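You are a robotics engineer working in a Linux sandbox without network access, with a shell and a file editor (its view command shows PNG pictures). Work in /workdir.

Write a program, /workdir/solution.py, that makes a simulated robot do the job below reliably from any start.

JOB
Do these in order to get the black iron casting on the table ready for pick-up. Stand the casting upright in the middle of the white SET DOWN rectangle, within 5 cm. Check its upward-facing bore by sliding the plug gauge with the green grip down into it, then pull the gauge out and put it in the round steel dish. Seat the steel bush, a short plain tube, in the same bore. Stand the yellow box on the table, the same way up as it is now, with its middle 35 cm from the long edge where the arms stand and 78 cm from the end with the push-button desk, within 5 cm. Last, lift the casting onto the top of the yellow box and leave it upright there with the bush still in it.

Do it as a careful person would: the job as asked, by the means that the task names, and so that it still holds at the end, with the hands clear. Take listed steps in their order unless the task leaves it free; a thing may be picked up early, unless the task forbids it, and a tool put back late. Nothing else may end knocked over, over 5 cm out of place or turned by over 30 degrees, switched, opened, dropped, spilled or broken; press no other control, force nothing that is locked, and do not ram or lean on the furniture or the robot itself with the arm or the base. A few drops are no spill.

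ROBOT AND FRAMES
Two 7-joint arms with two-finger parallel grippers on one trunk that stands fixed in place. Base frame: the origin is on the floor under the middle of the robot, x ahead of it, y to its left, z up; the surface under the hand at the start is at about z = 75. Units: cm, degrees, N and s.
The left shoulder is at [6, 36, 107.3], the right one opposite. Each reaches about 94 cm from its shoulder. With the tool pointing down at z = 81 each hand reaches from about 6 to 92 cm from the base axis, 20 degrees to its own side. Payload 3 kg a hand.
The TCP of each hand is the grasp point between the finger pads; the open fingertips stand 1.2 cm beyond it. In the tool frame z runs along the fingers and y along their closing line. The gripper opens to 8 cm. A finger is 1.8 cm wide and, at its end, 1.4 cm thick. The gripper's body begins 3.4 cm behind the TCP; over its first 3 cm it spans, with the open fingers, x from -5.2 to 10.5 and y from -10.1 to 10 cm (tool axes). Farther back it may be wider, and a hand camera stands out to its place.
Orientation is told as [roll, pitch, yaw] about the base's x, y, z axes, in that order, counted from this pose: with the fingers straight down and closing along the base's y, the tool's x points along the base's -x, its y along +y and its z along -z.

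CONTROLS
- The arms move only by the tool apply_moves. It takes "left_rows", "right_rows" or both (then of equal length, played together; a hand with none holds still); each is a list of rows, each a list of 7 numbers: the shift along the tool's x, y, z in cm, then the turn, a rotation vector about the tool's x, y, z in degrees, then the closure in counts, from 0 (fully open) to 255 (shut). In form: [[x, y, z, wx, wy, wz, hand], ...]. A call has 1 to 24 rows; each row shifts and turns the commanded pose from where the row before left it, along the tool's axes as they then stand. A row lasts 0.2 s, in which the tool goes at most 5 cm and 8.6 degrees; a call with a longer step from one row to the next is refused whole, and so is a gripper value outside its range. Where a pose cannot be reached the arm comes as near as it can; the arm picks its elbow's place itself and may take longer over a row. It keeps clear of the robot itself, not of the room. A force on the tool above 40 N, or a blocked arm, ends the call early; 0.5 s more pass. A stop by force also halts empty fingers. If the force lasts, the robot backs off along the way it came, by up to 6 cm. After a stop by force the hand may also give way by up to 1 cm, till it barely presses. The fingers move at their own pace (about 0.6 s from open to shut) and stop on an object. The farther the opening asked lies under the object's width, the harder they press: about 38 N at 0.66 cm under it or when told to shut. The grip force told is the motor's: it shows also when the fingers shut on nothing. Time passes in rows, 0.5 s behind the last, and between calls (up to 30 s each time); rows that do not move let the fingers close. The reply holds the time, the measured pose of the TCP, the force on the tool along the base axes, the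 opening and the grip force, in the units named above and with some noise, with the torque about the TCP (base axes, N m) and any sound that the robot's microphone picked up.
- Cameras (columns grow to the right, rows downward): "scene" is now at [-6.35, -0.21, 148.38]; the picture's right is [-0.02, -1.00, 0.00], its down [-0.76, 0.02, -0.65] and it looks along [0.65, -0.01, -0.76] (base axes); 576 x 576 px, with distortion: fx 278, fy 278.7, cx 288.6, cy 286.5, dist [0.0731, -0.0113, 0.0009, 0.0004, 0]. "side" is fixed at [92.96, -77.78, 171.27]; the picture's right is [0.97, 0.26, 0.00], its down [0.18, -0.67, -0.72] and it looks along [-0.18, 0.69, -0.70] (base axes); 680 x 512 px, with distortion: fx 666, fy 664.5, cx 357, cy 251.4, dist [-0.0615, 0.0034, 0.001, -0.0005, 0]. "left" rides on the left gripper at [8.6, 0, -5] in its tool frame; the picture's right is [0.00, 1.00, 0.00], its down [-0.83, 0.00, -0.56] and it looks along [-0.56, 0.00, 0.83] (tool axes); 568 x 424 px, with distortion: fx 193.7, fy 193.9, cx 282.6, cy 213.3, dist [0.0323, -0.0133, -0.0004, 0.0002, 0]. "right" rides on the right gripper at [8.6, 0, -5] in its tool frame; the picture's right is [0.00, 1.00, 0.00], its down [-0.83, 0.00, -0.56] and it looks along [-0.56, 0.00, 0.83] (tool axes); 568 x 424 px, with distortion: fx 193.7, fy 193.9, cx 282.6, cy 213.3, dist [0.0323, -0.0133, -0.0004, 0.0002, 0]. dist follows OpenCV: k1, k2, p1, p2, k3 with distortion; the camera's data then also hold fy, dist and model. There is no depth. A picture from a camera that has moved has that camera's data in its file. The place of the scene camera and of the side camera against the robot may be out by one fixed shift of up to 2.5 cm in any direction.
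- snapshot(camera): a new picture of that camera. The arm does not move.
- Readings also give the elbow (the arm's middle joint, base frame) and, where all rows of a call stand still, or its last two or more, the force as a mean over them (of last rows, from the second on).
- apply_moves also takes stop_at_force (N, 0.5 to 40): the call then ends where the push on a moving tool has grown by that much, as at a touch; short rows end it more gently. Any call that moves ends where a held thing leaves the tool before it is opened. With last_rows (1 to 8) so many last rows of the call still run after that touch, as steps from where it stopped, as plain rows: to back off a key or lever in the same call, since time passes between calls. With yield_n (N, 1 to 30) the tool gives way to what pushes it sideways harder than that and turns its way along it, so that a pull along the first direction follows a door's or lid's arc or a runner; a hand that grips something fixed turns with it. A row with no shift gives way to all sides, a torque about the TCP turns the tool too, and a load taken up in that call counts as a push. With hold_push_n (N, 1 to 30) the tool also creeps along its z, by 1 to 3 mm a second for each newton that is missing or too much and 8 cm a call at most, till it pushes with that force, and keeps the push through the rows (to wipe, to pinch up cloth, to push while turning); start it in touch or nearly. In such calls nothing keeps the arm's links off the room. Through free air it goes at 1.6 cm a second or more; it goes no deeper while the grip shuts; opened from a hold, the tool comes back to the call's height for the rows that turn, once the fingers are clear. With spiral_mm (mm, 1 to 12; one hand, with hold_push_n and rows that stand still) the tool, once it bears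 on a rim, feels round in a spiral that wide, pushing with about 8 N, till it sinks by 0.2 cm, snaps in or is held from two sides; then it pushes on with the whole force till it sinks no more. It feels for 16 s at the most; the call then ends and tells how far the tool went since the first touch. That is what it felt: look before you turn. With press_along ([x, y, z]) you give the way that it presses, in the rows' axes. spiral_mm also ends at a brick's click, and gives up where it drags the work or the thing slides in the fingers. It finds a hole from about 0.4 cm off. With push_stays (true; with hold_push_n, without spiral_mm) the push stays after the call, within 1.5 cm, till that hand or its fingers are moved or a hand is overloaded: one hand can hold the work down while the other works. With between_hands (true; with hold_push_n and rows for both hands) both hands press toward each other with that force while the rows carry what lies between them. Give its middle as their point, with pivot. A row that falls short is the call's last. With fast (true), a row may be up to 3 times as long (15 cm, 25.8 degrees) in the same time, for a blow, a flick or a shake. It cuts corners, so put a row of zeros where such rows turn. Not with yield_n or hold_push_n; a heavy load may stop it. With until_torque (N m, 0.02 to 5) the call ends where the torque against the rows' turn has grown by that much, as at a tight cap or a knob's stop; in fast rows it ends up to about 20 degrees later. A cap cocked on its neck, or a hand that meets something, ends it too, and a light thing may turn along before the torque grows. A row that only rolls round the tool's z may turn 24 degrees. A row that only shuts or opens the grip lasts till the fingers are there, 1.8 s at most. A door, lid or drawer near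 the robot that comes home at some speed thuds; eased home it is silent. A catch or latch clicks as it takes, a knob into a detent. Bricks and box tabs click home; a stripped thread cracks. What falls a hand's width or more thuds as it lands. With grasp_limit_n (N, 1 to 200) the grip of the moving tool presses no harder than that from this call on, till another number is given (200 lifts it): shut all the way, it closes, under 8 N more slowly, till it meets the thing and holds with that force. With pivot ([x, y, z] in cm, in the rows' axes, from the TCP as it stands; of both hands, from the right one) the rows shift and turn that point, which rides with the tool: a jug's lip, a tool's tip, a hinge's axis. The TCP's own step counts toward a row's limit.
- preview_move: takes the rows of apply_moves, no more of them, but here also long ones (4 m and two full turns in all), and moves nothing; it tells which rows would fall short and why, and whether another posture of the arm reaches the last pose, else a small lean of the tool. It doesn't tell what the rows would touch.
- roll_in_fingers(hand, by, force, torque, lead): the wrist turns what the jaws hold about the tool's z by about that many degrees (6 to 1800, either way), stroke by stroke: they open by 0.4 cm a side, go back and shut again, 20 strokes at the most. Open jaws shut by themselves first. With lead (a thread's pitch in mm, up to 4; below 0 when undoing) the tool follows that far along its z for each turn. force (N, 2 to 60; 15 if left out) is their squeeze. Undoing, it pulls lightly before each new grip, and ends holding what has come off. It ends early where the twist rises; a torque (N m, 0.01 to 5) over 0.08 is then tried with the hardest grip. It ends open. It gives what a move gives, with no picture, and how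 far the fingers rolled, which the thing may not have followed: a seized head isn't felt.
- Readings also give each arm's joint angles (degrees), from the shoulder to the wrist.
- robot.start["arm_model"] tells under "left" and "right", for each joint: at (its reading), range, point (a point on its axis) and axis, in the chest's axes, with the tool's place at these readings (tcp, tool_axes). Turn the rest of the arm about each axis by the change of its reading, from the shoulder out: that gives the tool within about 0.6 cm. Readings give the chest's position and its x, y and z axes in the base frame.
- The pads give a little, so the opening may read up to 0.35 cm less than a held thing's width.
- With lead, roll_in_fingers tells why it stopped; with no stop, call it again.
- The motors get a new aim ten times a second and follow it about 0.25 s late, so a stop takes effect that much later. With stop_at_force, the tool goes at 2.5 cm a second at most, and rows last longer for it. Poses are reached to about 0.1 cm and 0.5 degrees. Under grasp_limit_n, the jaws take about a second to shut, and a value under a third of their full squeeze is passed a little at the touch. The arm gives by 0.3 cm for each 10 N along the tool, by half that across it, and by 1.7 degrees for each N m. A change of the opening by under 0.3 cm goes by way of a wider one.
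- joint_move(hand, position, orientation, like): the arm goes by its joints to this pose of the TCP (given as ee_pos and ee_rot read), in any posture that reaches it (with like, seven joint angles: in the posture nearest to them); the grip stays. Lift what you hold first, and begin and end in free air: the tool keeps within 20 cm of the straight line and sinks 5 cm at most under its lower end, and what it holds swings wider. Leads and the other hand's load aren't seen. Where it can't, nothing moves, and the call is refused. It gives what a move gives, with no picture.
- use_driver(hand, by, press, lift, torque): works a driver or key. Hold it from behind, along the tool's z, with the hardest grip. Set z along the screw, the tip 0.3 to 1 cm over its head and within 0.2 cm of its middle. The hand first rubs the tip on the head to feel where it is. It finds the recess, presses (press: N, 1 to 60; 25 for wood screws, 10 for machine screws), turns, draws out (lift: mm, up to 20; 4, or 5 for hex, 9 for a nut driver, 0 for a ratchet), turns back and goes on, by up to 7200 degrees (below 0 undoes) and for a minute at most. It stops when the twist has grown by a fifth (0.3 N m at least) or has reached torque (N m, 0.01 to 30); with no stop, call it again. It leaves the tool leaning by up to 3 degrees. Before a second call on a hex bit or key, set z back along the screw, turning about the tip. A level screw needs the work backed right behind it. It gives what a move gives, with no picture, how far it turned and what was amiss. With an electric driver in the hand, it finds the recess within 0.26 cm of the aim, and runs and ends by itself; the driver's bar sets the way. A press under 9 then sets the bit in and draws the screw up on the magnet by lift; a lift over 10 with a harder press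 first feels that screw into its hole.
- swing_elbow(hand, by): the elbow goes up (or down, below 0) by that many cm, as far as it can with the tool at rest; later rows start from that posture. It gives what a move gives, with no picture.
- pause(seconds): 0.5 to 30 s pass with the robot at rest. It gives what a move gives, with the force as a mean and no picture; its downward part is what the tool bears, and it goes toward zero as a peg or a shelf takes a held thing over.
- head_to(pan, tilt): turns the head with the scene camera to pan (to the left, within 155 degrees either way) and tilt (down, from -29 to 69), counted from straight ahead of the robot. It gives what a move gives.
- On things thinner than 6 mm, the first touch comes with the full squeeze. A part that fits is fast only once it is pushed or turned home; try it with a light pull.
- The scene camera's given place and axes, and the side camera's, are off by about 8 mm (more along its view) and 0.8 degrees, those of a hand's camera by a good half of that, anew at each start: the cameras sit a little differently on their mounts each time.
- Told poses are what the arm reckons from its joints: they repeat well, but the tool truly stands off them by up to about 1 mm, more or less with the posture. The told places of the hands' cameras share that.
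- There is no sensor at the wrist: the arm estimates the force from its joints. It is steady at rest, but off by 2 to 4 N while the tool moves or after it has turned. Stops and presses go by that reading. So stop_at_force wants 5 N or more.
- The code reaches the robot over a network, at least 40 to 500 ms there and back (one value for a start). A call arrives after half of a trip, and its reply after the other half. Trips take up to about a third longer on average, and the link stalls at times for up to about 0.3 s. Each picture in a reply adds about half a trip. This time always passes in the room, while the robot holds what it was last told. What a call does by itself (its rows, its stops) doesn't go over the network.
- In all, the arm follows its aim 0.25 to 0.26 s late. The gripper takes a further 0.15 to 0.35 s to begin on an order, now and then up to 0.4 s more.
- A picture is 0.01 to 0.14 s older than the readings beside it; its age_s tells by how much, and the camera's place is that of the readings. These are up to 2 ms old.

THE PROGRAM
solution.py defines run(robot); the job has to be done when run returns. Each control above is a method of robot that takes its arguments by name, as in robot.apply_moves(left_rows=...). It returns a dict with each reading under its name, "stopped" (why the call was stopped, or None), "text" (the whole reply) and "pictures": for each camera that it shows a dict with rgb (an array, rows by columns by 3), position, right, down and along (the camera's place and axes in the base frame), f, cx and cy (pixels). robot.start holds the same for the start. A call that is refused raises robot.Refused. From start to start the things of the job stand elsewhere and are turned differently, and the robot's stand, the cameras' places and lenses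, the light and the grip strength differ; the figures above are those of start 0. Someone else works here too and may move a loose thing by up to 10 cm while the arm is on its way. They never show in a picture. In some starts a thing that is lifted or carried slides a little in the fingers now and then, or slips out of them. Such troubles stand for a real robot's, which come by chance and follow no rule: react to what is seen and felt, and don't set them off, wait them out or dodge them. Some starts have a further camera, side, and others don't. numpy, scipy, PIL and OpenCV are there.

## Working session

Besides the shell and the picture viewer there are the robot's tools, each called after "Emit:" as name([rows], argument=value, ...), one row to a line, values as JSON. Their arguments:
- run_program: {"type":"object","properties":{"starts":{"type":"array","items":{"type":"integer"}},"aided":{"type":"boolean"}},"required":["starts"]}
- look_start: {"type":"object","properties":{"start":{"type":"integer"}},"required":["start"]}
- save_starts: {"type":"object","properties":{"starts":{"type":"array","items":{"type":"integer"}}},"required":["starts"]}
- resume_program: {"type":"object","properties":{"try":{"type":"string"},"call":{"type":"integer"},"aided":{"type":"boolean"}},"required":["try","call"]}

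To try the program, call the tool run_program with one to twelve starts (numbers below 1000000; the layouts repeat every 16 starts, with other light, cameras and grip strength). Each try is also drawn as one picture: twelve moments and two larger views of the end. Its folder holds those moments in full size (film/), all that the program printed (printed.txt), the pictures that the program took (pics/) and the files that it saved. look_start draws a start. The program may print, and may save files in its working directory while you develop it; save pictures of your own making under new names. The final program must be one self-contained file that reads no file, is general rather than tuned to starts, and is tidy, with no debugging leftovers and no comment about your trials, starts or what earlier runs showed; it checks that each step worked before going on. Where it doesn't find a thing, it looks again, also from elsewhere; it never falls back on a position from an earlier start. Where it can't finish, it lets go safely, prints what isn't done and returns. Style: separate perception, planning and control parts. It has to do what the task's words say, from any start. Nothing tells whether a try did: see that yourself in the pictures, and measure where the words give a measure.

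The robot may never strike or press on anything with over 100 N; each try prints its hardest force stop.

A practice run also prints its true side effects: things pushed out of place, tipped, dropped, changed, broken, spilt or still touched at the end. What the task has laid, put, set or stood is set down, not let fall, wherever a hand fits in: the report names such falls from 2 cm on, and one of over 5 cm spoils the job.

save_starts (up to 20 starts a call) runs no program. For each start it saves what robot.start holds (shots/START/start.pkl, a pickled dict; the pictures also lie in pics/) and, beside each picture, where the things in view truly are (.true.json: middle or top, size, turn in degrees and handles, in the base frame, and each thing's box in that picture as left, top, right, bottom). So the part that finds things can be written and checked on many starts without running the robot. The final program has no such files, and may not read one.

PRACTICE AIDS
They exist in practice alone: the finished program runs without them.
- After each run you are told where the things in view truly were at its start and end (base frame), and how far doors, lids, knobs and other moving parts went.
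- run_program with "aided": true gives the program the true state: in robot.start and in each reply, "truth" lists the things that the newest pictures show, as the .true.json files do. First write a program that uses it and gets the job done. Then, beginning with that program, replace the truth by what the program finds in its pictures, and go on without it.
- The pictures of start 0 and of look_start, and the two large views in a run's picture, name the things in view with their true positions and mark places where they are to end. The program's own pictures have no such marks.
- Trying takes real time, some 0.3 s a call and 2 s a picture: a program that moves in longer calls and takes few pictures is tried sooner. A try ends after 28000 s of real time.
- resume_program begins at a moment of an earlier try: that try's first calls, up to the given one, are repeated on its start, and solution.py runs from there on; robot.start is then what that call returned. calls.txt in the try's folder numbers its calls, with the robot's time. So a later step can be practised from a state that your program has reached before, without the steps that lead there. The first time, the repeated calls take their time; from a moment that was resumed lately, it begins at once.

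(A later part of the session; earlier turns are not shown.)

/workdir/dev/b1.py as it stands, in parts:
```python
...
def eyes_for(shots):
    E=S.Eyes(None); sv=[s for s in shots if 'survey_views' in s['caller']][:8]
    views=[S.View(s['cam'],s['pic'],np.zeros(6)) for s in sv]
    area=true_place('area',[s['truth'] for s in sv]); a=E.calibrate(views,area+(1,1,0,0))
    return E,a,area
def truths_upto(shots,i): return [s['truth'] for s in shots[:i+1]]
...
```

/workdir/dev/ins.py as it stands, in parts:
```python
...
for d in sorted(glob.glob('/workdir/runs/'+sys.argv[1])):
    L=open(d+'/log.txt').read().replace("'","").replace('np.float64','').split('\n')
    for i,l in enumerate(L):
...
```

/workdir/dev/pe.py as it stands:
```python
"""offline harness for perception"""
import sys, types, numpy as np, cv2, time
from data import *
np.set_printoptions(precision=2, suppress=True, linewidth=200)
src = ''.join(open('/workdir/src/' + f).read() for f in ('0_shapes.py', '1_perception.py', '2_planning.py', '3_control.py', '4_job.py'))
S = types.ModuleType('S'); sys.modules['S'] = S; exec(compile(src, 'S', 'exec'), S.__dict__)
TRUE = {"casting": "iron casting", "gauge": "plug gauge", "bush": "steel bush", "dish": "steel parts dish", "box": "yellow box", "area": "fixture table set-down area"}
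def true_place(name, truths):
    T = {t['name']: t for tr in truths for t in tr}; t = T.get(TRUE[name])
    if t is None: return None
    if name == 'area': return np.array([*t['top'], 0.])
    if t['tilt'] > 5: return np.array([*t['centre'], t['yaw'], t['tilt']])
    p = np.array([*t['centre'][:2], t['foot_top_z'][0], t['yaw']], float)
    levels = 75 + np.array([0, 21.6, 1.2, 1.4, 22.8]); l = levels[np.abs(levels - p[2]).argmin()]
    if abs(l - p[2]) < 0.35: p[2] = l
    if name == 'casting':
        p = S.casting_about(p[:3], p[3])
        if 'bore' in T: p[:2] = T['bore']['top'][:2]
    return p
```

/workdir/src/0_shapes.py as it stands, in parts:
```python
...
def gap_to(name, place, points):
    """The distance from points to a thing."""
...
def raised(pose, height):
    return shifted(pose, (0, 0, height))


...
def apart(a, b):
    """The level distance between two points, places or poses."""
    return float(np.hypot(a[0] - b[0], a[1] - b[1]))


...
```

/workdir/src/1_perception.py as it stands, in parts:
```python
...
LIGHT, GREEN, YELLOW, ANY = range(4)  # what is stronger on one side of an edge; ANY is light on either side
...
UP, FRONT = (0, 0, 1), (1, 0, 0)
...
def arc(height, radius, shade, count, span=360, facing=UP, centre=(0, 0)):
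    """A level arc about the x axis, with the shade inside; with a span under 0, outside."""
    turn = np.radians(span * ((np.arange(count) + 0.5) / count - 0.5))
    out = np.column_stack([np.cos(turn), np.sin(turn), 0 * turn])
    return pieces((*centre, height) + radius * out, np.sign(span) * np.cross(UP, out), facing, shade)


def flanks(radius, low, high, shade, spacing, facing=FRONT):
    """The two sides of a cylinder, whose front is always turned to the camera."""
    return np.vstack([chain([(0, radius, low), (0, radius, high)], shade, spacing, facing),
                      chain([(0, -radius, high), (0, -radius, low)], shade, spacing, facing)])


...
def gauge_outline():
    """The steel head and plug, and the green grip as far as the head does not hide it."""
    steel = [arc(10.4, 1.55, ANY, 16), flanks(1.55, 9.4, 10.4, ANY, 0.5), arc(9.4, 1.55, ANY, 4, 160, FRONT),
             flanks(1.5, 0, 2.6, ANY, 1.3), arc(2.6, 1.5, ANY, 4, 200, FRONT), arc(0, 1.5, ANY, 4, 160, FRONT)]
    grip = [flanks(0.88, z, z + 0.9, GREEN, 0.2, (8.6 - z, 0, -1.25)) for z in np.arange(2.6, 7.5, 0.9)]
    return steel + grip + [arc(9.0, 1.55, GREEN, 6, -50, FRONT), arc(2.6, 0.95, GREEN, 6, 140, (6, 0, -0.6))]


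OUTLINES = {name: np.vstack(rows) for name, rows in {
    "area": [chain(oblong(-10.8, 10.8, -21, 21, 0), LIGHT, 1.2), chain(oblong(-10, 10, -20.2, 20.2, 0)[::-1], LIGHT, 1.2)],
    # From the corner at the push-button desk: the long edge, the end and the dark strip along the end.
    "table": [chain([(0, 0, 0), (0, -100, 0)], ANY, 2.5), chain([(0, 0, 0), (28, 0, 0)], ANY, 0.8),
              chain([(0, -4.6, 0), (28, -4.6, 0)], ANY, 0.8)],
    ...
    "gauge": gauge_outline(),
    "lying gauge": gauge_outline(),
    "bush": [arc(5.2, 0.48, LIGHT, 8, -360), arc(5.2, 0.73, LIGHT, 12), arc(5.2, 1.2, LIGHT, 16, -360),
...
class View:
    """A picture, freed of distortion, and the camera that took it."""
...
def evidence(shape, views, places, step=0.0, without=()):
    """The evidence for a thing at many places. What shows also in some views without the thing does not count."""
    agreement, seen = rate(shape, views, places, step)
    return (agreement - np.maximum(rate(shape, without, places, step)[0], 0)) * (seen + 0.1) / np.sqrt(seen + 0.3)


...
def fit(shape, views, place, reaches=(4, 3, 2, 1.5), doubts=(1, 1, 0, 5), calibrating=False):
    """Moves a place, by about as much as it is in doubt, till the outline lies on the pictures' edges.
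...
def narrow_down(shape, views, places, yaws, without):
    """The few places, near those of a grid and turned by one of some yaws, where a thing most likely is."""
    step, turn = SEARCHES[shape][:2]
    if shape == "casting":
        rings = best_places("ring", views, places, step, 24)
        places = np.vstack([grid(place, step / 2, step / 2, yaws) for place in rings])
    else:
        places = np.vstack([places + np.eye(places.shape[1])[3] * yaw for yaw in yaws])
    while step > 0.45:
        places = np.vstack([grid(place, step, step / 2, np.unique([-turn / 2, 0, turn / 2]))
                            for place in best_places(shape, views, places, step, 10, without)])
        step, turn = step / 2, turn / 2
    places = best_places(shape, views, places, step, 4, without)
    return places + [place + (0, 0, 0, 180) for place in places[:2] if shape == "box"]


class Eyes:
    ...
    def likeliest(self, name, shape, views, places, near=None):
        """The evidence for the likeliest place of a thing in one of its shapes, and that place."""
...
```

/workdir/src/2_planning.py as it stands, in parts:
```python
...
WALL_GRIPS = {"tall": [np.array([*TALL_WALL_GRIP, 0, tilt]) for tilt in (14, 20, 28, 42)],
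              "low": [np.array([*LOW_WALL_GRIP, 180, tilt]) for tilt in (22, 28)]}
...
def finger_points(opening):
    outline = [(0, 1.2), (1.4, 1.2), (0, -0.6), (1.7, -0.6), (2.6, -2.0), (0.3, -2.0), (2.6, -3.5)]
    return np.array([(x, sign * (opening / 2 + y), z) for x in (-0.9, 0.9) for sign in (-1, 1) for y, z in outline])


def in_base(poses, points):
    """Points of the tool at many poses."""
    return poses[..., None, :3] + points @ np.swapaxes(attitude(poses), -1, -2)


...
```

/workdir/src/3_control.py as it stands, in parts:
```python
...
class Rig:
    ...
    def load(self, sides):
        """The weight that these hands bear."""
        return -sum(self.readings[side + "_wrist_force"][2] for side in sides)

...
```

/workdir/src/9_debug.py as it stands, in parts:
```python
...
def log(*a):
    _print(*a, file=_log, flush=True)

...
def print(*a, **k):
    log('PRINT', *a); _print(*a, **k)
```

View /workdir/v/lyg.png

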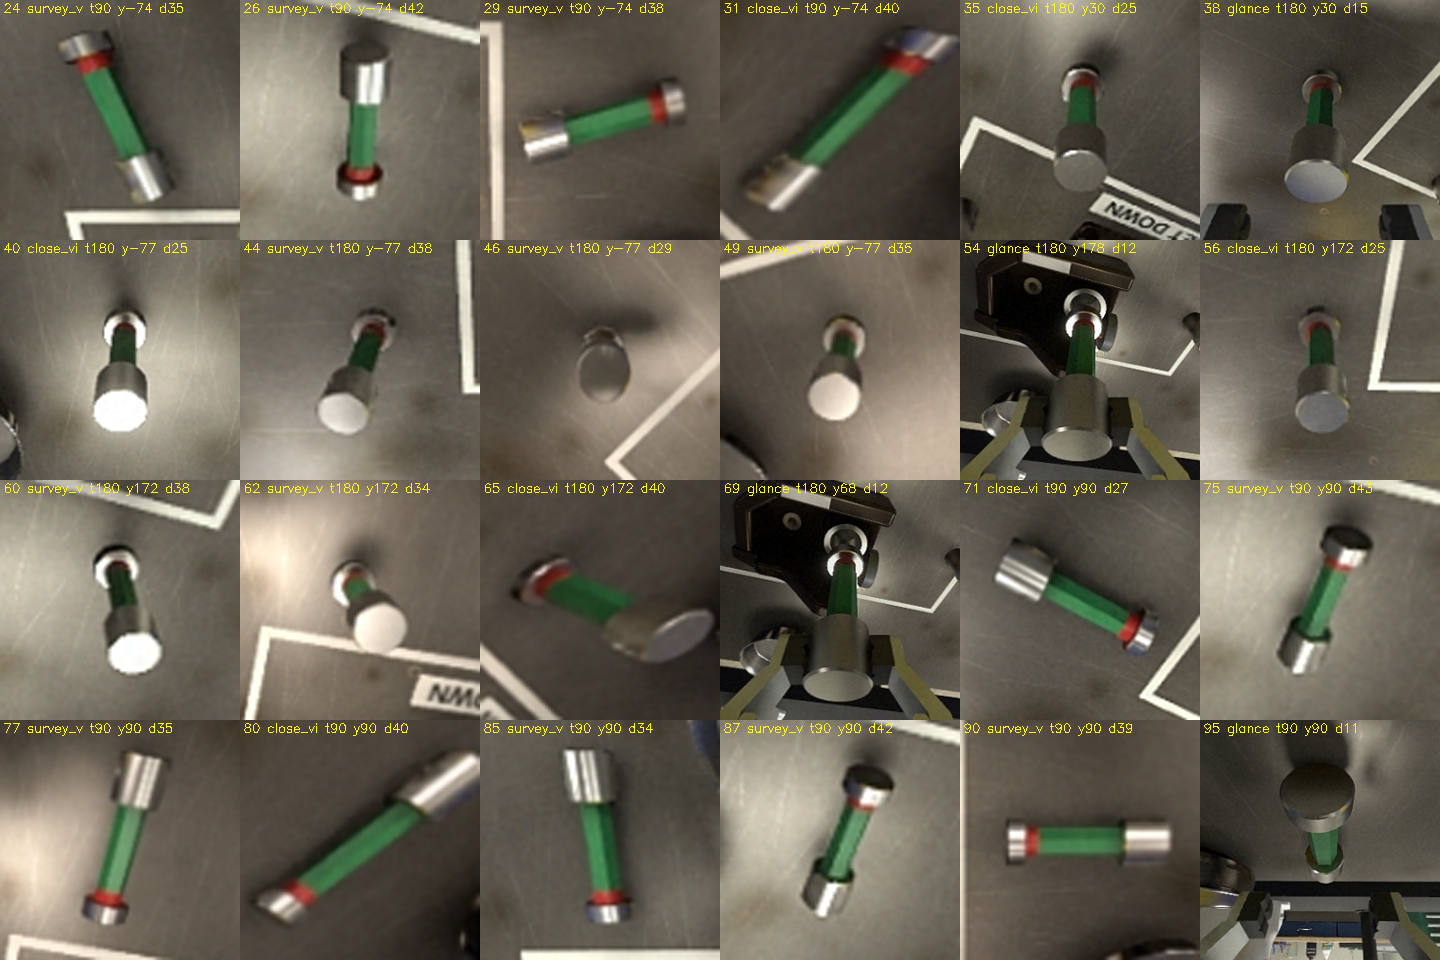

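```bash
cd /workdir && python - <<'E'
import re
p='src/1_perception.py'; s=open(p).read()
s=s.replace('''    return steel + grip + [arc(9.0, 1.55, GREEN, 6, -50, FRONT), arc(2.6, 0.95, GREEN, 6, 140, (6, 0, -0.6))]
''','''    return steel + grip + [arc(9.0, 1.55, GREEN, 6, -50, FRONT), arc(2.6, 0.95, GREEN, 6, 140, (6, 0, -0.6))]


def collar_outline():
    """The red collar under the gauge's head. It tells the two ends of a lying gauge apart."""
    return [flanks(-1.0, 8.6, 9.4, GREEN, 0.1), arc(8.55, 0.95, GREEN, 8, -120, FRONT), arc(9.4, 1.0, GREEN, 12, 120, FRONT)]
''')
s=s.replace('''    "lying gauge": gauge_outline(),''','''    "lying gauge": gauge_outline() + collar_outline(),''')
s=s.replace('''    return places + [place + (0, 0, 0, 180) for place in places[:2] if shape == "box"]''','''    end_for_end = np.eye(len(places[0]))[3] * 180
    return places + [place + end_for_end for place in places[:2] if shape in ("box", "lying gauge")]''')
open(p,'w').write(s)
E
cd dev && cat > c2.py <<'E'
from pe import *
from b1 import eyes_for, truths_upto
shots=load('031_start12'); E,a,area=eyes_for(shots)
E.first_views=[S.View(s['cam'],s['pic'],E.mounts[s['cam']]) for s in shots if 'survey_views' in s['caller']][:8]
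for rng,near in (((22,32),None),((32,33),1),((33,34),1),((72,82),None),((82,83),1),((83,84),1),((84,94),None),((94,95),1),((95,96),1)):
    ss=shots[rng[0]:rng[1]]
    tr=truths_upto(shots,rng[1]-1)
    places={n:true_place(n,tr) for n in ('area','box','casting','dish')}
    t=true_place('gauge',tr)
    views=[S.View(s['cam'],s['pic'],E.mounts[s['cam']]) for s in ss]
    t0=time.time(); e,p=E.likeliest('gauge','lying gauge',views,places,last if near else None); last=p
    f=S.fit('lying gauge',views,p+(0,0,0,180,0))
    print([s['caller'][-2][:6] for s in ss][::4],t,round(e,2),p,'flip',S.evidence('lying gauge',views,f[None],without=E.first_views),'%.1fs'%(time.time()-t0))
E
python c2.py
cat > c3.py <<'E'
import re,glob,collections,numpy as np
out=collections.defaultdict(list)
for f in sorted(glob.glob('/workdir/runs/0[23]*/log.txt')):
    step='';prev=''
    L=open(f).read().split('\n')
    for i,l in enumerate(L):
        if l.startswith('STEP'): step=l.split()[1]
        m=re.match(r"likeliest \['(\w+)', '([\w ]+)'\] -> \(([-\d.]+), array\(\[([^\]]*)\]",l)
        if m:
            p=[float(x) for x in m[4].split(',')]
            kind='survey' if step=='survey' else ('look' if any(x.startswith('confirmed') for x in L[i-2:i]) and any(x.startswith('confirmed') for x in L[i-4:i-2]) else 'glance')
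            out[(m[2],kind,round(p[2]-75,1))].append(float(m[3]))
for k in sorted(out):
    v=np.sort(out[k]); print(k,len(v),v[:6],np.median(v),v[-1])
E
python c3.py
```

```text
['glance', 'survey', 'survey'] [ 53.6  12.   76.6 -74.   90. ] 1.38 [ 53.78  12.13  75.   377.29  90.  ] flip [0.88] 18.4s
['close_'] [ 53.6  12.   76.6 -74.   90. ] 0.0 [ 42.53  21.13  75.   378.79  90.  ] flip [0.] 0.6s
['glance'] [ 53.6  12.   76.6 -74.   90. ] 0.49 [ 52.84  11.68  75.   376.07  90.  ] flip [0.32] 0.6s
['survey', 'survey', 'close_'] [52.2 12.  76.6 90.  90. ] 1.57 [ 51.92  12.07  75.   179.55  90.  ] flip [1.] 17.1s
['glance'] [52.2 12.  76.6 90.  90. ] 0.58 [ 51.94  11.99  75.   179.07  90.  ] flip [0.27] 0.6s
['glance'] [52.2 12.  76.6 90.  90. ] 0.4 [ 51.99  11.98  75.   179.26  90.  ] flip [0.17] 0.6s
['survey', 'survey', 'close_'] [52.2 13.9 76.6 90.  90. ] 1.64 [ 51.97  13.91  75.   179.39  90.  ] flip [1.04] 17.4s
['glance'] [52.2 13.9 76.6 90.  90. ] 0.57 [ 51.96  13.87  75.   179.1   90.  ] flip [0.28] 0.6s
['glance'] [52.2 13.9 76.6 90.  90. ] 0.39 [ 52.    13.8   75.   179.73  90.  ] flip [0.2] 0.6s
('box', 'glance', 0.0) 12 [0.18 0.2  0.2  0.26 0.3  0.46] 0.48 0.58
('box', 'look', 0.0) 20 [0.77 0.8  0.8  0.81 0.81 0.86] 0.875 1.0
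('box', 'survey', 0.0) 82 [0.14 0.16 0.16 0.18 0.23 0.26] 0.77 1.03
('bush', 'glance', 0.0) 30 [0.58 0.62 0.73 0.75 0.75 0.75] 0.845 0.97
('bush', 'look', 0.0) 2 [1.16 1.27] 1.2149999999999999 1.27
('bush', 'look', 1.2) 9 [0.91 1.2  1.21 1.26 1.26 1.27] 1.26 1.3
('bush', 'survey', 0.0) 18 [0.64 0.82 1.03 1.16 1.16 1.18] 1.45 1.61
('bush', 'survey', 1.2) 8 [0.46 0.58 0.89 0.89 0.92 0.93] 0.905 0.94
('bush', 'survey', 1.4) 4 [0.3  0.32 0.34 0.34] 0.33 0.34
('bush', 'survey', 22.8) 9 [0.77 0.79 0.82 0.84 0.85 0.85] 0.85 0.99
('casting', 'glance', 0.0) 107 [0.32 0.34 0.36 0.36 0.43 0.44] 0.61 0.79
('casting', 'look', 0.0) 9 [0.98 1.   1.06 1.06 1.07 1.1 ] 1.07 1.17
('casting', 'survey', 0.0) 32 [1.25 1.3  1.3  1.32 1.41 1.48] 1.75 2.01
('casting', 'survey', 21.6) 9 [0.85 0.86 0.87 0.88 0.9  0.91] 0.9 1.04
('dish', 'glance', 0.0) 10 [0.61 0.62 0.68 0.69 0.7  0.76] 0.73 0.82
('dish', 'survey', 0.0) 41 [0.56 0.68 0.99 1.01 1.02 1.04] 1.53 1.81
('gauge', 'glance', 0.0) 30 [0.23 0.37 0.39 0.4  0.4  0.43] 0.565 0.75
('gauge', 'look', 0.0) 6 [0.18 0.53 0.54 0.68 0.89 0.91] 0.6100000000000001 0.91
('gauge', 'look', 1.4) 10 [0.51 0.65 0.68 0.7  0.74 0.76] 0.75 0.94
('gauge', 'survey', 0.0) 17 [0.26 0.26 0.27 0.92 0.98 1.01] 1.2 1.43
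('gauge', 'survey', 1.4) 22 [0.98 1.   1.02 1.04 1.04 1.05] 1.13 1.4
('lying bush', 'glance', 0.0) 8 [0.63 0.67 0.67 0.68 0.72 0.74] 0.7 0.87
('lying bush', 'survey', 0.0) 5 [0.39 1.03 1.05 1.09 1.26] 1.05 1.26
('lying gauge', 'glance', 0.0) 6 [0.39 0.52 0.54 0.56 0.69 0.7 ] 0.55 0.7
('lying gauge', 'survey', 0.0) 3 [1.42 1.42 1.46] 1.42 1.46
```

```bash
cd /workdir && grep -h "MOVED" runs/0*/printed.txt | cut -c1-170; grep -l MOVED runs/0*/printed.txt; grep -B8 -A8 MOVED runs/031_start13/log.txt | sed "s/'//g; s/np.float64//g; s/array//g" | cut -c1-200; grep -h -B2 "likeliest \['box'" runs/03*/log.txt | grep -A2 "^box_slides" | head -0; grep -h -A5 "^box_slides" runs/0{26,27,31}*/log.txt | grep -E "box_slides|likeliest" | sed "s/'//g; s/np.float64//g; s/array//g" | cut -c1-130
```

```text
  MOVED seat_bush bush [ 68.7  -2.3  75.  -22. ] -> [ 60.6  -6.8  75.  -15. ] t164
  MOVED seat_bush bush [70.9  8.6 75.  75. ] -> [69.4  4.6 75.  78. ] t175
  MOVED seat_bush bush [69.4  4.6 75.  78. ] -> [68.8  3.1 75.  80. ] t188
  MOVED seat_bush bush [ 57.46 -18.39  75.     0.  ] -> [ 63.1  -21.31  75.     0.  ] t243
  MOVED seat_bush bush [71.86 -6.57 75.    0.  ] -> [68.21 -2.48 75.    0.  ] t383
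  MOVED seat_bush bush [76.06  1.45 75.    0.  ] -> [70.47  1.36 75.    0.  ] t207
  MOVED seat_bush bush [54.11 -0.88 75.    0.  ] -> [56.54  7.18 75.    0.  ] t302
  MOVED move_box box [ 74.4  -24.84  75.   267.47] -> [ 75.78 -30.95  75.   231.28] t378
  MOVED move_box box [ 75.78 -30.95  75.   231.28] -> [ 74.18 -24.57  75.   268.21] t388
runs/024_start14/printed.txt
runs/025_start12/printed.txt
runs/026_start0/printed.txt
runs/027_start4/printed.txt
runs/031_start11/printed.txt
runs/031_start13/printed.txt
   t292 travel (r, [41.93, -43.96, 112.99], [40.0, 0.0], F, [-2, 2, -1], w, 3.31, 0, q, [-16, -34, 3, 143, 2, 72, -54]) 
   t293 swing right [ 42. -44. 113.  40.   0.] [-16 -34   3 143   2  72 -54] -> [  1 -35 -12 143  -7  72 -46] 1.4s
errands [bush] -> [(2.9, left, 0), (4.4, left, 12), (6.3, left, -12)] (1.3s)
   t297 set_opening (l, [43.98, 28.0, 112.98], [-45.0, 0.0], F, [2, -3, 1], w, 5.2, 0, q, [12, -30, 0, 140, 0, 70, -33]) 
   t300 travel (l, [53.88, -0.88, 87.81], [-75.0, 0.0], F, [-1, -3, 1], w, 5.2, 0, q, [26, 25, 12, 115, -8, 40, -32]) 
likeliest [bush, bush] -> (0.76, ([54.11, -0.88, 75.  ,  0.  ])) (0.1s)
   t302 travel (l, [54.09, -0.89, 82.91], [-75.0, 0.0], F, [0, -2, 2], w, 5.2, 0, q, [26, 31, 11, 115, -10, 35, -31]) 
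likeliest [bush, bush] -> (0.58, ([56.54,  7.18, 75.  ,  0.  ])) (0.1s)
PRINT   MOVED seat_bush bush [54.11 -0.88 75.    0.  ] -> [56.54  7.18 75.    0.  ] t302
   t304 set_opening (l, [54.09, -0.89, 82.91], [-75.0, 0.0], F, [1, -1, 2], w, 5.2, 0, q, [26, 31, 11, 115, -10, 35, -31]) 
   t306 travel (l, [54.15, -0.91, 91.92], [-75.0, 0.0], F, [0, -2, -1], w, 5.2, 0, q, [25, 21, 13, 114, -7, 45, -33]) 
confirmed [left] -> (0.1, [([ 44.,  28., 113., -45.,   0.]), ([ 44.,  28., 113., -45.,   0.])]) (0.0s)
   t309 travel (l, [44.0, 28.03, 112.98], [-45.0, 0.0], F, [2, -3, -1], w, 5.2, 0, q, [10, -31, 1, 140, 1, 71, -34]) 
   t310 swing left [ 44.  28. 113. -45.   0.] [ 10 -31   1 140   1  71 -34] -> [ 10 -30   2 140   1  71 -34] 0.9s
errands [bush] -> [(2.8, left, 0), (4.5, left, 12), (6.3, left, -12)] (1.3s)
   t313 set_opening (l, [44.05, 28.02, 113.03], [-45.0, 0.0], F, [1, -2, -2], w, 5.2, 0, q, [10, -30, 2, 140, 1, 71, -34]) 
   t316 travel (l, [56.51, 7.19, 87.79], [-60.0, 0.0], F, [0, -2, 1], w, 5.2, 0, q, [19, 22, 11, 120, -6, 38, -26]) 
--
confirmed [right] -> (0.3, [([ 42., -44., 113.,  40.,   0.]), ([ 42., -44., 113.,  40.,   0.])]) (0.0s)
   t371 travel (r, [42.03, -43.95, 113.02], [40.0, 0.0], F, [-2, 1, 0], w, 3.31, 0, q, [14, -37, -22, 142, -14, 73, -40]) 
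   t372 swing right [ 42. -44. 113.  40.   0.] [ 14 -37 -22 142 -14  73 -40] -> [  2 -35 -12 143  -7  72 -46] 1.2s
box_slides [] -> (1.0, (left, ([ -7. , -12.4,  18.8,   0. ,  50. ]), 0.2)) (0.2s)
confirmed [left] -> (1.0, [([ 62.62, -10.41, 107.  , -92.53,  50.  ]), ([ 62.62, -10.41,  99.59, -92.53,  50.  ]), ([ 62.32, -17.3 ,  93.8 , -92.53,  50.  ]), ([ 47.82, -17.3 ,  93.8 , -92.53,  50.  ]
   t375 set_opening (l, [43.99, 28.03, 112.98], [-45.0, 0.0], F, [-4, 2, 1], w, 4.19, 0, q, [11, -30, 1, 140, 0, 70, -34]) 
   t378 travel (l, [62.65, -10.4, 99.67], [-93.0, 50.0], F, [-6, 4, 3], w, 4.19, 0, q, [27, 29, 8, 98, 63, 43, -105]) 
likeliest [box, box] -> (0.18, ([ 75.78, -30.95,  75.  , 231.28])) (0.1s)
PRINT   MOVED move_box box [ 74.4  -24.84  75.   267.47] -> [ 75.78 -30.95  75.   231.28] t378
confirmed [left] -> (0.2, [([ 44.,  28., 113., -45.,   0.]), ([ 44.,  28., 113., -45.,   0.])]) (0.0s)
   t381 travel (l, [43.9, 28.05, 113.01], [-45.0, 0.0], F, [-4, 2, 1], w, 4.19, 0, q, [11, -31, 1, 140, 1, 70, -34]) 
   t382 swing left [ 44.  28. 113. -45.   0.] [ 11 -31   1 140   1  70 -34] -> [ 11 -30   1 140   0  71 -34] 1.0s
box_slides [] -> (3.0, (right, ([ -7. , -12.4,  18.8, 180. , -20. ]), 0.2)) (0.2s)
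confirmed [right] -> (3.0, [([ 72.41, -15.33, 107.  ,  51.28, -20.  ]), ([ 72.41, -15.33, 102.26,  51.28, -20.  ]), ([ 70.49, -17.74,  93.8 ,  51.28, -20.  ]), ([ 54.6 , -17.74,  93.8 ,  51.28, -20.  
   t385 set_opening (r, [41.97, -44.0, 113.01], [40.0, 0.0], F, [-1, 1, 0], w, 4.21, 0, q, [2, -35, -12, 143, -7, 72, -46]) 
   t388 travel (r, [72.41, -15.36, 102.28], [51.0, -20.0], F, [-2, 0, 0], w, 4.21, 0, q, [18, 44, 3, 58, -12, 95, -30]) 
likeliest [box, box] -> (0.2, ([ 74.18, -24.57,  75.  , 268.21])) (0.1s)
PRINT   MOVED move_box box [ 75.78 -30.95  75.   231.28] -> [ 74.18 -24.57  75.   268.21] t388
confirmed [right] -> (0.3, [([ 42., -44., 113.,  40.,   0.]), ([ 42., -44., 113.,  40.,   0.])]) (0.0s)
   t393 travel (r, [42.15, -43.91, 113.0], [40.0, 0.0], F, [-2, -1, 1], w, 4.21, 0, q, [0, -35, -11, 142, -6, 72, -46]) 
   t394 swing right [ 42. -44. 113.  40.   0.] [  0 -35 -11 142  -6  72 -46] -> [  2 -35 -12 143  -7  72 -46] 1.7s
box_slides [] -> (1.0, (left, ([ -7. , -12.4,  18.8,   0. ,  50. ]), 0.2)) (0.3s)
confirmed [left] -> (1.0, [([ 62.22, -10.29, 107.  , -91.79,  50.  ]), ([ 62.22, -10.29,  99.59, -91.79,  50.  ]), ([ 62.01, -17.18,  93.8 , -91.79,  50.  ]), ([ 47.72, -17.18,  93.8 , -91.79,  50.  ]
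   t397 set_opening (l, [43.98, 28.0, 113.0], [-45.0, 0.0], F, [-2, 2, 0], w, 4.19, 0, q, [11, -30, 1, 140, 0, 71, -34]) 
   t400 travel (l, [62.2, -10.29, 99.63], [-92.0, 50.0], F, [-5, 4, 2], w, 4.19, 0, q, [27, 28, 8, 100, 64, 42, -105]) 
likeliest [box, box] -> (0.2, ([ 74.26, -25.1 ,  75.  , 267.34])) (0.1s)
box_slides [] -> (1.0, (right, ([ -7. ,  12.4,  18.8, 180. , -50. ]), 0.2)) (0.2s)
box_slides [] -> (1.0, (right, ([ -7. , -12.4,  18.8,   0. ,  20. ]), 0.2)) (0.2s)
box_slides [] -> (1.8, (right, ([-7. , 12.4, 18.8,  0. , 20. ]), 0.2)) (0.2s)
box_slides [] -> (1.8, (right, ([-7. , 12.4, 18.8,  0. , 20. ]), 0.2)) (0.2s)
box_slides [] -> (1.0, (left, ([ -7. ,  12.4,  18.8, 180. , -50. ]), 0.2)) (0.3s)
box_slides [] -> (1.1, (left, ([ -7. ,  12.4,  18.8, 180. , -50. ]), 0.2)) (0.3s)
box_slides [] -> (0.9, (left, ([ -7. ,  12.4,  18.8, 180. , -50. ]), 0.2)) (0.2s)
box_slides [] -> (2.7, (right, ([ -5.2,  11.5,  21.3, 180. ,  12. ]), 2.0)) (0.2s)
box_slides [] -> (0.9, (left, ([ -7. ,  12.4,  18.8, 180. , -50. ]), 0.2)) (0.2s)
box_slides [] -> (1.1, (right, ([ -7. ,  12.4,  18.8, 180. , -50. ]), 0.2)) (0.2s)
box_slides [] -> (0.9, (right, ([ -7. ,  12.4,  18.8, 180. , -50. ]), 0.2)) (0.2s)
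likeliest [box, box] -> (0.54, ([ 69.34, -35.17,  75.  ,  87.93])) (0.1s)
box_slides [] -> (1.0, (right, ([ -7. ,  12.4,  18.8, 180. , -50. ]), 0.2)) (0.2s)
likeliest [box, box] -> (0.46, ([ 73.09, -35.11,  75.  ,  88.22])) (0.1s)
box_slides [] -> (1.5, (left, ([ -7. ,  12.4,  18.8, 180. , -50. ]), 0.2)) (0.2s)
likeliest [box, box] -> (0.52, ([ 73.02, -27.06,  75.  ,   0.  ])) (0.1s)
box_slides [] -> (1.3, (right, ([-7. , 12.4, 18.8,  0. , 20. ]), 0.2)) (0.2s)
likeliest [box, box] -> (0.54, ([ 82.7 , -29.17,  75.  ,  -0.15])) (0.1s)
box_slides [] -> (1.0, (left, ([ -7. , -12.4,  18.8,   0. ,  50. ]), 0.2)) (0.2s)
likeliest [box, box] -> (0.18, ([ 75.78, -30.95,  75.  , 231.28])) (0.1s)
box_slides [] -> (3.0, (right, ([ -7. , -12.4,  18.8, 180. , -20. ]), 0.2)) (0.2s)
likeliest [box, box] -> (0.2, ([ 74.18, -24.57,  75.  , 268.21])) (0.1s)
box_slides [] -> (1.0, (left, ([ -7. , -12.4,  18.8,   0. ,  50. ]), 0.2)) (0.3s)
likeliest [box, box] -> (0.2, ([ 74.26, -25.1 ,  75.  , 267.34])) (0.1s)
box_slides [] -> (3.1, (right, ([ -5.2,  11.5,  21.3, 180. ,  12. ]), 2.0)) (0.2s)
likeliest [box, box] -> (0.26, ([ 83.05, -31.35,  75.  , 179.1 ])) (0.1s)
box_slides [] -> (2.7, (right, ([ -5.2,  11.5,  21.3, 180. ,  12. ]), 2.0)) (0.2s)
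likeliest [box, box] -> (0.3, ([ 81.34, -34.75,  75.  , 180.13])) (0.1s)
box_slides [] -> (1.5, (left, ([ -7. ,  12.4,  18.8, 180. , -50. ]), 0.2)) (0.2s)
likeliest [box, box] -> (0.58, ([ 73.19, -27.22,  75.  ,   0.35])) (0.1s)
box_slides [] -> (1.6, (left, ([ -7. ,  12.4,  18.8, 180. , -50. ]), 0.2)) (0.2s)
likeliest [box, box] -> (0.56, ([ 68.01, -27.78,  75.  ,  -0.51])) (0.1s)
box_slides [] -> (0.9, (left, ([ -7. ,  12.4,  18.8, 180. , -50. ]), 0.2)) (0.2s)
likeliest [box, box] -> (0.5, ([ 68.12, -19.33,  75.  ,  -0.07])) (0.1s)
```

```bash
cd /workdir && for r in 031_start12 031_start13; do echo == $r; grep -m1 -B5 -A6 "passed its limit at 40 N" runs/$r/log.txt | grep "^   t" | sed "s/'//g; s/np.float64//g; s/array//g; s/; the commanded.*//; s/, / /g" | cut -c1-290; done; grep -l "limit at 40" runs/0[23]*/log.txt; grep -h "move_casting" runs/031_start{5,6,7,9}/log.txt | sed "s/'//g; s/, / /g" | cut -c1-210 | head -32
```

```text
== 031_start12
   t86 travel (l [47.85 -19.16 79.25] [252.0 22.0] F [0 -2 -1] w 1.92 8 q [16 53 37 101 -19 26 -53]) (r [38.5 -21.78 83.43] [73.0 28.0] F [0 -1 -1] w 1.6 8 q [-2 1 27 161 94 20 -139]) 
   t88 set_opening (l [47.85 -19.16 79.25] [252.0 22.0] F [0 -2 -1] w 1.9 43 q [16 53 36 101 -19 25 -53]) (r [38.5 -21.78 83.43] [73.0 28.0] F [-1 -1 -1] w 1.6 43 q [-2 1 27 161 94 20 -139]) 
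   t90 move_casting (l [47.84 -19.21 82.17] [252.0 22.0] F [-1 -5 -14] w 1.9 43 q [15 50 39 102 -18 27 -53]) (r [38.5 -21.76 86.44] [73.0 28.0] F [0 2 -20] w 1.6 43 q [-1 -7 27 164 85 23 -126]) 
   t92 move_casting (l [47.85 -19.27 92.63] [252.0 22.0] F [-1 -4 -14] w 1.9 43 q [10 40 46 103 -13 36 -53]) (r [38.48 -21.79 96.87] [73.0 28.0] F [2 1 -19] w 1.6 43 q [-5 -33 26 167 60 42 -100]) 
   t101 move_casting (l [75.06 28.78 92.06] [270.0 22.0] F [8 0 -30] w 1.9 43 q [-33 43 42 94 -7 51 -85]) (r [66.73 23.17 96.91] [90.0 28.0] F [-10 -4 1] w 1.6 43 q [28 58 24 53 2 52 -54]) 
   t102 move_casting (l [75.01 28.77 86.73] [270.0 22.0] F [-3 -5 -18] w 1.87 44 q [-32 47 40 95 -9 45 -86]) (r [66.8 23.27 91.19] [91.0 28.0] F [3 5 -9] w 1.58 43 q [29 63 24 54 2 48 -55]) stopped in row 5 (left hand): the force on the tool passed its limit at 40 N (the readings are from 
   t103 move_casting (l [74.97 28.56 86.11] [270.0 22.0] F [0 -3 -21] w 1.89 43 q [-31 48 40 94 -9 46 -86]) (r [66.71 23.07 90.56] [90.0 28.0] F [-2 2 -4] w 1.58 43 q [28 63 24 55 2 47 -55]) 
   t106 feel (l [74.99 28.68 80.63] [270.0 22.0] F [1 -1 -20] w 1.89 43 q [-29 54 37 92 -11 42 -87]) (r [66.78 23.59 85.71] [90.0 28.0] F [-2 -1 -2] w 1.58 43 q [30 68 23 52 2 44 -56]) stopped in row 14 (right hand): the force on the tool changed by as much as was asked
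   t108 travel (l [75.01 28.69 80.59] [270.0 22.0] F [3 -1 -17] w 1.89 43 q [-29 54 37 92 -11 42 -87]) (r [66.82 23.6 85.7] [90.0 28.0] F [-2 0 0] w 1.58 43 q [30 69 23 51 2 45 -56]) 
   t109 travel (l [75.04 28.68 80.56] [270.0 22.0] F [2 0 -10] w 1.89 42 q [-29 54 37 92 -11 43 -87]) (r [66.86 23.6 85.67] [90.0 28.0] F [-1 2 0] w 1.58 43 q [30 69 24 51 2 44 -56]) 
== 031_start13
   t460 set_opening (l [65.42 30.71 83.41] [271.0 14.0] F [-2 1 1] w 1.61 5 q [-9 29 12 117 15 34 -100]) (r [57.26 25.26 79.28] [449.0 28.0] F [-2 0 1] w 1.95 6 q [30 63 25 76 -2 26 -49]) 
   t461 travel (l [65.42 30.71 83.41] [271.0 14.0] F [-3 1 1] w 1.61 5 q [-9 29 12 117 15 34 -100]) (r [57.26 25.26 79.28] [449.0 28.0] F [-2 0 1] w 1.95 6 q [30 63 25 76 -2 26 -49]) 
   t464 set_opening (l [65.42 30.71 83.41] [271.0 14.0] F [0 1 0] w 1.6 25 q [-9 29 12 117 15 34 -100]) (r [57.26 25.24 79.28] [449.0 28.0] F [-1 0 0] w 1.91 26 q [29 63 26 75 -3 26 -50]) 
   t466 move_casting (l [65.4 30.68 86.34] [271.0 14.0] F [-1 -2 -20] w 1.6 26 q [-9 26 12 118 14 38 -99]) (r [57.18 25.31 82.11] [449.0 28.0] F [-2 2 -14] w 1.9 26 q [29 60 26 78 -2 27 -49]) 
   t470 move_casting (l [65.42 30.62 107.97] [271.0 14.0] F [1 -2 -20] w 1.6 26 q [-10 8 12 108 13 64 -94]) (r [57.27 25.31 103.7] [449.0 28.0] F [-3 2 -13] w 1.91 27 q [26 41 30 76 0 46 -44]) 
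   t471 move_casting (l [65.27 29.05 107.94] [272.0 14.0] F [-1 -4 -17] w 1.6 26 q [-10 8 13 109 14 63 -91]) (r [57.23 23.84 103.66] [452.0 28.0] F [-1 5 -17] w 1.9 26 q [23 40 31 79 1 45 -47]) stopped in row 5 (right hand): the force on the tool passed its limit at 40 N (the readings are 
   t472 move_casting (l [65.38 30.44 108.08] [271.0 14.0] F [-1 -8 -17] w 1.6 26 q [-10 8 12 108 14 64 -94]) (r [57.23 25.36 103.8] [449.0 28.0] F [-2 5 -16] w 1.92 26 q [26 41 30 76 0 45 -44]) 
   t486 feel (l [65.67 30.86 83.69] [271.0 14.0] F [0 -1 -16] w 1.6 26 q [-10 29 13 117 14 35 -100]) (r [57.44 25.29 80.14] [449.0 28.0] F [0 3 -14] w 1.9 26 q [28 62 27 76 -3 26 -49]) stopped in row 3 (left hand): the force on the tool changed by as much as was asked
   t487 travel (l [65.65 30.84 83.67] [271.0 14.0] F [0 -3 -10] w 1.6 26 q [-10 29 13 117 14 35 -100]) (r [57.41 25.26 80.13] [449.0 28.0] F [1 6 -11] w 1.9 26 q [28 62 26 76 -3 26 -49]) 
   t488 travel (l [65.65 30.84 83.68] [271.0 14.0] F [-2 -4 -6] w 1.6 26 q [-10 29 13 117 14 35 -100]) (r [57.41 25.26 80.13] [449.0 28.0] F [-2 4 -6] w 1.9 26 q [28 62 26 76 -3 25 -49]) 
runs/022_start11/log.txt
runs/022_start12/log.txt
runs/025_start12/log.txt
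runs/031_start12/log.txt
runs/031_start13/log.txt
runs/031_start14/log.txt
   t169 move_casting (l [51.05 10.06 86.33] [260.0 20.0] F [-1 -2 -15] w 1.6 22 q [-2 17 29 136 26 26 -97]) (r [42.12 6.56 82.15] [438.0 22.0] F [0 2 -19] w 1.9 22 q [27 26 24 135 30 2 -62]) 
   t170 move_casting (l [51.08 10.06 86.83] [260.0 20.0] F [0 -2 -15] w 1.6 22 q [-2 16 30 136 26 27 -97]) (r [42.18 6.57 82.67] [438.0 22.0] F [1 2 -19] w 1.9 22 q [27 26 24 135 30 3 -61]) 
   t174 move_casting (l [65.22 25.74 86.76] [271.0 20.0] F [-1 -5 -15] w 1.6 22 q [-12 26 19 118 19 37 -100]) (r [57.07 20.71 82.52] [449.0 22.0] F [-1 4 -18] w 1.9 22 q [38 50 10 85 16 31 -58]) 
   t175 move_casting (l [65.22 25.72 86.04] [271.0 20.0] F [1 -4 -14] w 1.6 21 q [-12 27 19 118 19 36 -100]) (r [57.09 20.69 81.82] [449.0 22.0] F [0 5 -17] w 1.9 22 q [38 51 10 85 16 30 -59]) 
   t460 move_casting (l [65.13 25.74 86.46] [272.0 28.0] F [-1 -1 -15] w 1.6 21 q [-4 26 9 116 38 41 -114]) (r [57.05 20.53 82.18] [451.0 28.0] F [0 0 -20] w 1.9 21 q [37 50 11 88 27 26 -70]) 
   t464 move_casting (l [65.18 25.79 108.07] [272.0 28.0] F [0 -2 -14] w 1.6 21 q [-4 8 7 110 30 64 -100]) (r [57.1 20.55 103.77] [451.0 28.0] F [-1 2 -19] w 1.9 22 q [39 31 8 86 23 46 -60]) 
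   t470 move_casting (l [63.34 -11.35 108.07] [271.0 28.0] F [-3 0 -12] w 1.6 22 q [21 28 18 86 18 52 -62]) (r [55.2 -16.41 103.79] [450.0 28.0] F [1 2 -20] w 1.93 22 q [16 -3 0 131 36 51 -98]) 
   t471 move_casting (l [63.37 -11.34 107.86] [271.0 28.0] F [-2 2 -12] w 1.6 21 q [21 28 18 87 18 51 -62]) (r [55.2 -16.39 103.55] [450.0 28.0] F [0 1 -20] w 1.9 22 q [16 -3 0 131 36 51 -98]) 
   t91 move_casting (l [47.26 -2.31 86.38] [270.0 42.0] F [1 -2 -14] w 1.61 33 q [29 20 11 130 86 28 -130]) (r [39.09 -7.6 82.23] [449.0 28.0] F [0 3 -17] w 1.9 33 q [38 12 4 148 88 20 -132]) 
   t93 move_casting (l [47.23 -2.36 96.81] [270.0 42.0] F [2 -4 -14] w 1.61 33 q [29 6 10 134 70 32 -110]) (r [39.04 -7.6 92.63] [449.0 28.0] F [1 4 -17] w 1.9 33 q [37 -7 3 155 58 25 -102]) 
   t97 move_casting (l [65.11 15.84 96.75] [270.0 42.0] F [0 -4 -15] w 1.61 32 q [13 19 -3 113 55 54 -116]) (r [56.95 10.54 92.56] [450.0 28.0] F [3 3 -16] w 1.9 33 q [40 28 0 106 40 34 -82]) 
   t99 move_casting (l [65.13 15.83 86.12] [270.0 42.0] F [-1 -2 -15] w 1.61 33 q [13 30 -2 112 63 49 -127]) (r [56.97 10.58 81.87] [450.0 28.0] F [1 0 -16] w 1.9 33 q [36 40 6 104 47 25 -91]) 
   t344 move_casting (l [65.16 16.09 86.26] [271.0 42.0] F [-2 -2 -18] w 1.61 33 q [18 30 -8 112 65 51 -127]) (r [57.06 10.52 82.12] [450.0 22.0] F [2 -1 -14] w 1.9 33 q [33 40 9 104 28 25 -75]) 
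   t348 move_casting (l [65.19 16.03 107.96] [271.0 42.0] F [-2 -1 -14] w 1.61 32 q [18 10 -10 109 49 64 -106]) (r [57.05 10.54 103.76] [450.0 22.0] F [2 0 -16] w 1.9 33 q [34 20 6 101 20 47 -63]) 
   t353 move_casting (l [64.9 -21.01 107.92] [271.0 42.0] F [1 -3 -14] w 1.61 32 q [40 39 -1 71 43 50 -73]) (r [56.71 -26.47 103.72] [450.0 22.0] F [2 0 -18] w 1.9 33 q [13 -4 -8 130 26 55 -100]) 
   t354 move_casting (l [64.87 -20.97 107.77] [271.0 42.0] F [1 -2 -14] w 1.61 33 q [40 39 -1 71 43 50 -73]) (r [56.7 -26.42 103.56] [450.0 22.0] F [2 2 -17] w 1.9 33 q [13 -4 -8 130 26 55 -101]) 
   t84 move_casting (l [46.31 -5.55 82.16] [321.0 22.0] F [2 -2 -17] w 1.9 24 q [60 28 -10 133 25 -2 -11]) (r [45.38 -15.21 86.33] [142.0 20.0] F [-4 2 -18] w 1.6 23 q [-13 11 36 141 17 40 -133]) 
   t84 move_casting (l [46.32 -5.59 82.62] [321.0 22.0] F [3 -2 -17] w 1.9 24 q [61 27 -11 133 25 -1 -11]) (r [45.4 -15.23 86.8] [142.0 20.0] F [-3 1 -18] w 1.6 24 q [-13 10 36 141 17 41 -133]) 
   t88 move_casting (l [59.91 13.45 82.68] [270.0 22.0] F [0 -2 -20] w 1.9 24 q [-14 32 33 124 11 22 -85]) (r [51.81 8.11 86.76] [90.0 20.0] F [-2 1 -13] w 1.6 23 q [20 29 23 118 11 23 -61]) 
   t89 move_casting (l [59.92 13.44 81.99] [270.0 22.0] F [-2 -3 -19] w 1.9 24 q [-14 33 33 124 11 22 -86]) (r [51.82 8.12 86.07] [90.0 20.0] F [-1 4 -16] w 1.6 24 q [20 30 23 118 11 22 -61]) 
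   t310 move_casting (l [59.87 13.23 81.77] [271.0 28.0] F [0 -2 -15] w 1.9 22 q [-12 33 32 124 29 22 -102]) (r [51.79 8.13 86.22] [90.0 20.0] F [-1 1 -21] w 1.6 24 q [23 29 20 118 15 23 -64]) 
   t314 move_casting (l [59.84 13.35 103.7] [271.0 28.0] F [2 -2 -21] w 1.9 21 q [-17 6 34 121 31 49 -92]) (r [51.74 8.23 107.99] [90.0 20.0] F [-2 4 -17] w 1.6 24 q [20 9 22 111 16 48 -58]) 
   t319 move_casting (l [59.56 -23.47 103.6] [269.0 28.0] F [-2 -5 -17] w 1.9 21 q [24 42 30 74 1 48 -48]) (r [51.37 -28.4 107.89] [89.0 20.0] F [1 6 -18] w 1.6 24 q [3 -16 0 136 23 60 -98]) 
   t320 move_casting (l [59.53 -23.49 103.44] [269.0 28.0] F [-1 -6 -17] w 1.9 22 q [24 42 30 74 1 48 -48]) (r [51.34 -28.41 107.69] [89.0 20.0] F [1 4 -20] w 1.6 23 q [3 -16 0 136 23 60 -98]) 
   t96 move_casting (l [40.38 -8.12 86.37] [179.0 28.0] F [-1 -2 -12] w 1.6 27 q [30 30 18 109 12 62 -142]) (r [35.69 0.19 82.11] [358.0 22.0] F [-1 3 -19] w 1.89 27 q [92 20 -42 147 -44 7 98]) 
   t99 move_casting (l [40.44 -8.16 96.96] [179.0 28.0] F [-2 -3 -11] w 1.6 27 q [28 21 20 106 13 74 -139]) (r [35.76 0.14 92.68] [358.0 22.0] F [-1 3 -20] w 1.89 27 q [93 -3 -42 148 -46 28 92]) 
   t106 move_casting (l [57.99 27.17 96.86] [300.0 28.0] F [-1 -1 -13] w 1.6 27 q [6 0 1 139 46 32 -90]) (r [53.32 19.01 92.52] [480.0 22.0] F [-4 1 -13] w 1.89 27 q [38 38 9 88 20 50 -88]) 
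   t108 move_casting (l [57.99 27.19 86.25] [300.0 28.0] F [-1 -2 -12] w 1.6 27 q [5 15 4 136 65 23 -110]) (r [53.3 19.04 81.91] [480.0 22.0] F [-3 4 -11] w 1.89 27 q [37 48 11 87 21 42 -91]) 
   t363 move_casting (l [57.91 27.19 86.38] [300.0 28.0] F [2 -2 -17] w 1.6 27 q [13 15 -3 136 66 24 -111]) (r [53.27 18.96 82.09] [479.0 28.0] F [-2 1 -16] w 1.89 27 q [32 48 16 89 25 40 -96]) 
   t366 move_casting (l [57.93 27.26 108.01] [300.0 28.0] F [3 -3 -16] w 1.6 27 q [11 -10 -6 134 32 44 -76]) (r [53.29 18.99 103.67] [479.0 28.0] F [-1 3 -16] w 1.89 27 q [32 31 15 85 22 60 -86]) 
   t372 move_casting (l [60.02 -11.47 108.1] [270.0 28.0] F [-1 -4 -13] w 1.6 27 q [28 22 10 94 24 50 -65]) (r [51.89 -16.3 103.74] [449.0 28.0] F [0 6 -18] w 1.89 27 q [12 -9 4 137 37 50 -98]) 
   t372 move_casting (l [59.99 -11.48 107.87] [270.0 28.0] F [-1 -3 -14] w 1.6 27 q [28 22 11 94 24 50 -65]) (r [51.89 -16.31 103.53] [449.0 28.0] F [0 5 -17] w 1.89 27 q [12 -8 4 137 37 50 -98]) 
```

```bash
cd /workdir/dev && cat > c4.py <<'E'
from pe import *
place=np.array([0,0,0,0.])
for wall,grips in S.WALL_GRIPS.items():
    for g in grips:
        row=[]
        for dz in (0,-0.4,-0.8,-1.2):
            p=S.raised(g,dz)
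            body=S.in_base(p[None],S.HAND_POINTS)[0]; fing=S.in_base(p[None],S.finger_points(S.WALL_OPENING))[0]
            gb=min(S.gap_to('casting',place,body).min(),S.gap_to('bush',np.array([0,0,1.2,0]),body).min())
            gf=min(S.gap_to('casting',place,fing).min(),S.gap_to('bush',np.array([0,0,1.2,0]),fing).min())
            row.append('dz%.1f body %.2f fing %.2f tipz %.1f'%(dz,gb,gf,fing[:,2].min()))
        print(wall,g[4],' | '.join(row))
E
python c4.py; ls ../v | head -80
```

```text
tall 14.0 dz0.0 body 2.14 fing 0.62 tipz 7.0 | dz-0.4 body 1.79 fing 0.24 tipz 6.6 | dz-0.8 body 1.39 fing 0.09 tipz 6.2 | dz-1.2 body 0.99 fing 0.08 tipz 5.8
tall 20.0 dz0.0 body 2.07 fing 0.56 tipz 7.0 | dz-0.4 body 1.67 fing 0.16 tipz 6.6 | dz-0.8 body 1.27 fing 0.01 tipz 6.2 | dz-1.2 body 0.87 fing 0.01 tipz 5.8
tall 28.0 dz0.0 body 1.86 fing 0.52 tipz 6.9 | dz-0.4 body 1.46 fing 0.12 tipz 6.5 | dz-0.8 body 1.06 fing 0.00 tipz 6.1 | dz-1.2 body 0.66 fing 0.00 tipz 5.7
tall 42.0 dz0.0 body 1.47 fing 0.51 tipz 6.9 | dz-0.4 body 1.13 fing 0.11 tipz 6.5 | dz-0.8 body 0.83 fing 0.00 tipz 6.1 | dz-1.2 body 0.65 fing 0.00 tipz 5.7
low 22.0 dz0.0 body 0.55 fing 0.94 tipz 2.8 | dz-0.4 body 0.31 fing 0.94 tipz 2.4 | dz-0.8 body 0.31 fing 0.66 tipz 2.0 | dz-1.2 body 0.16 fing 0.35 tipz 1.6
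low 28.0 dz0.0 body 0.71 fing 0.92 tipz 2.7 | dz-0.4 body 0.69 fing 0.79 tipz 2.3 | dz-0.8 body 0.56 fing 0.43 tipz 1.9 | dz-1.2 body 0.16 fing 0.27 tipz 1.5
a.png
b.png
held.png
held2.png
lyg.png
mos.png
pole.png
side0.png
side1.png
side2.png
side3.png
```

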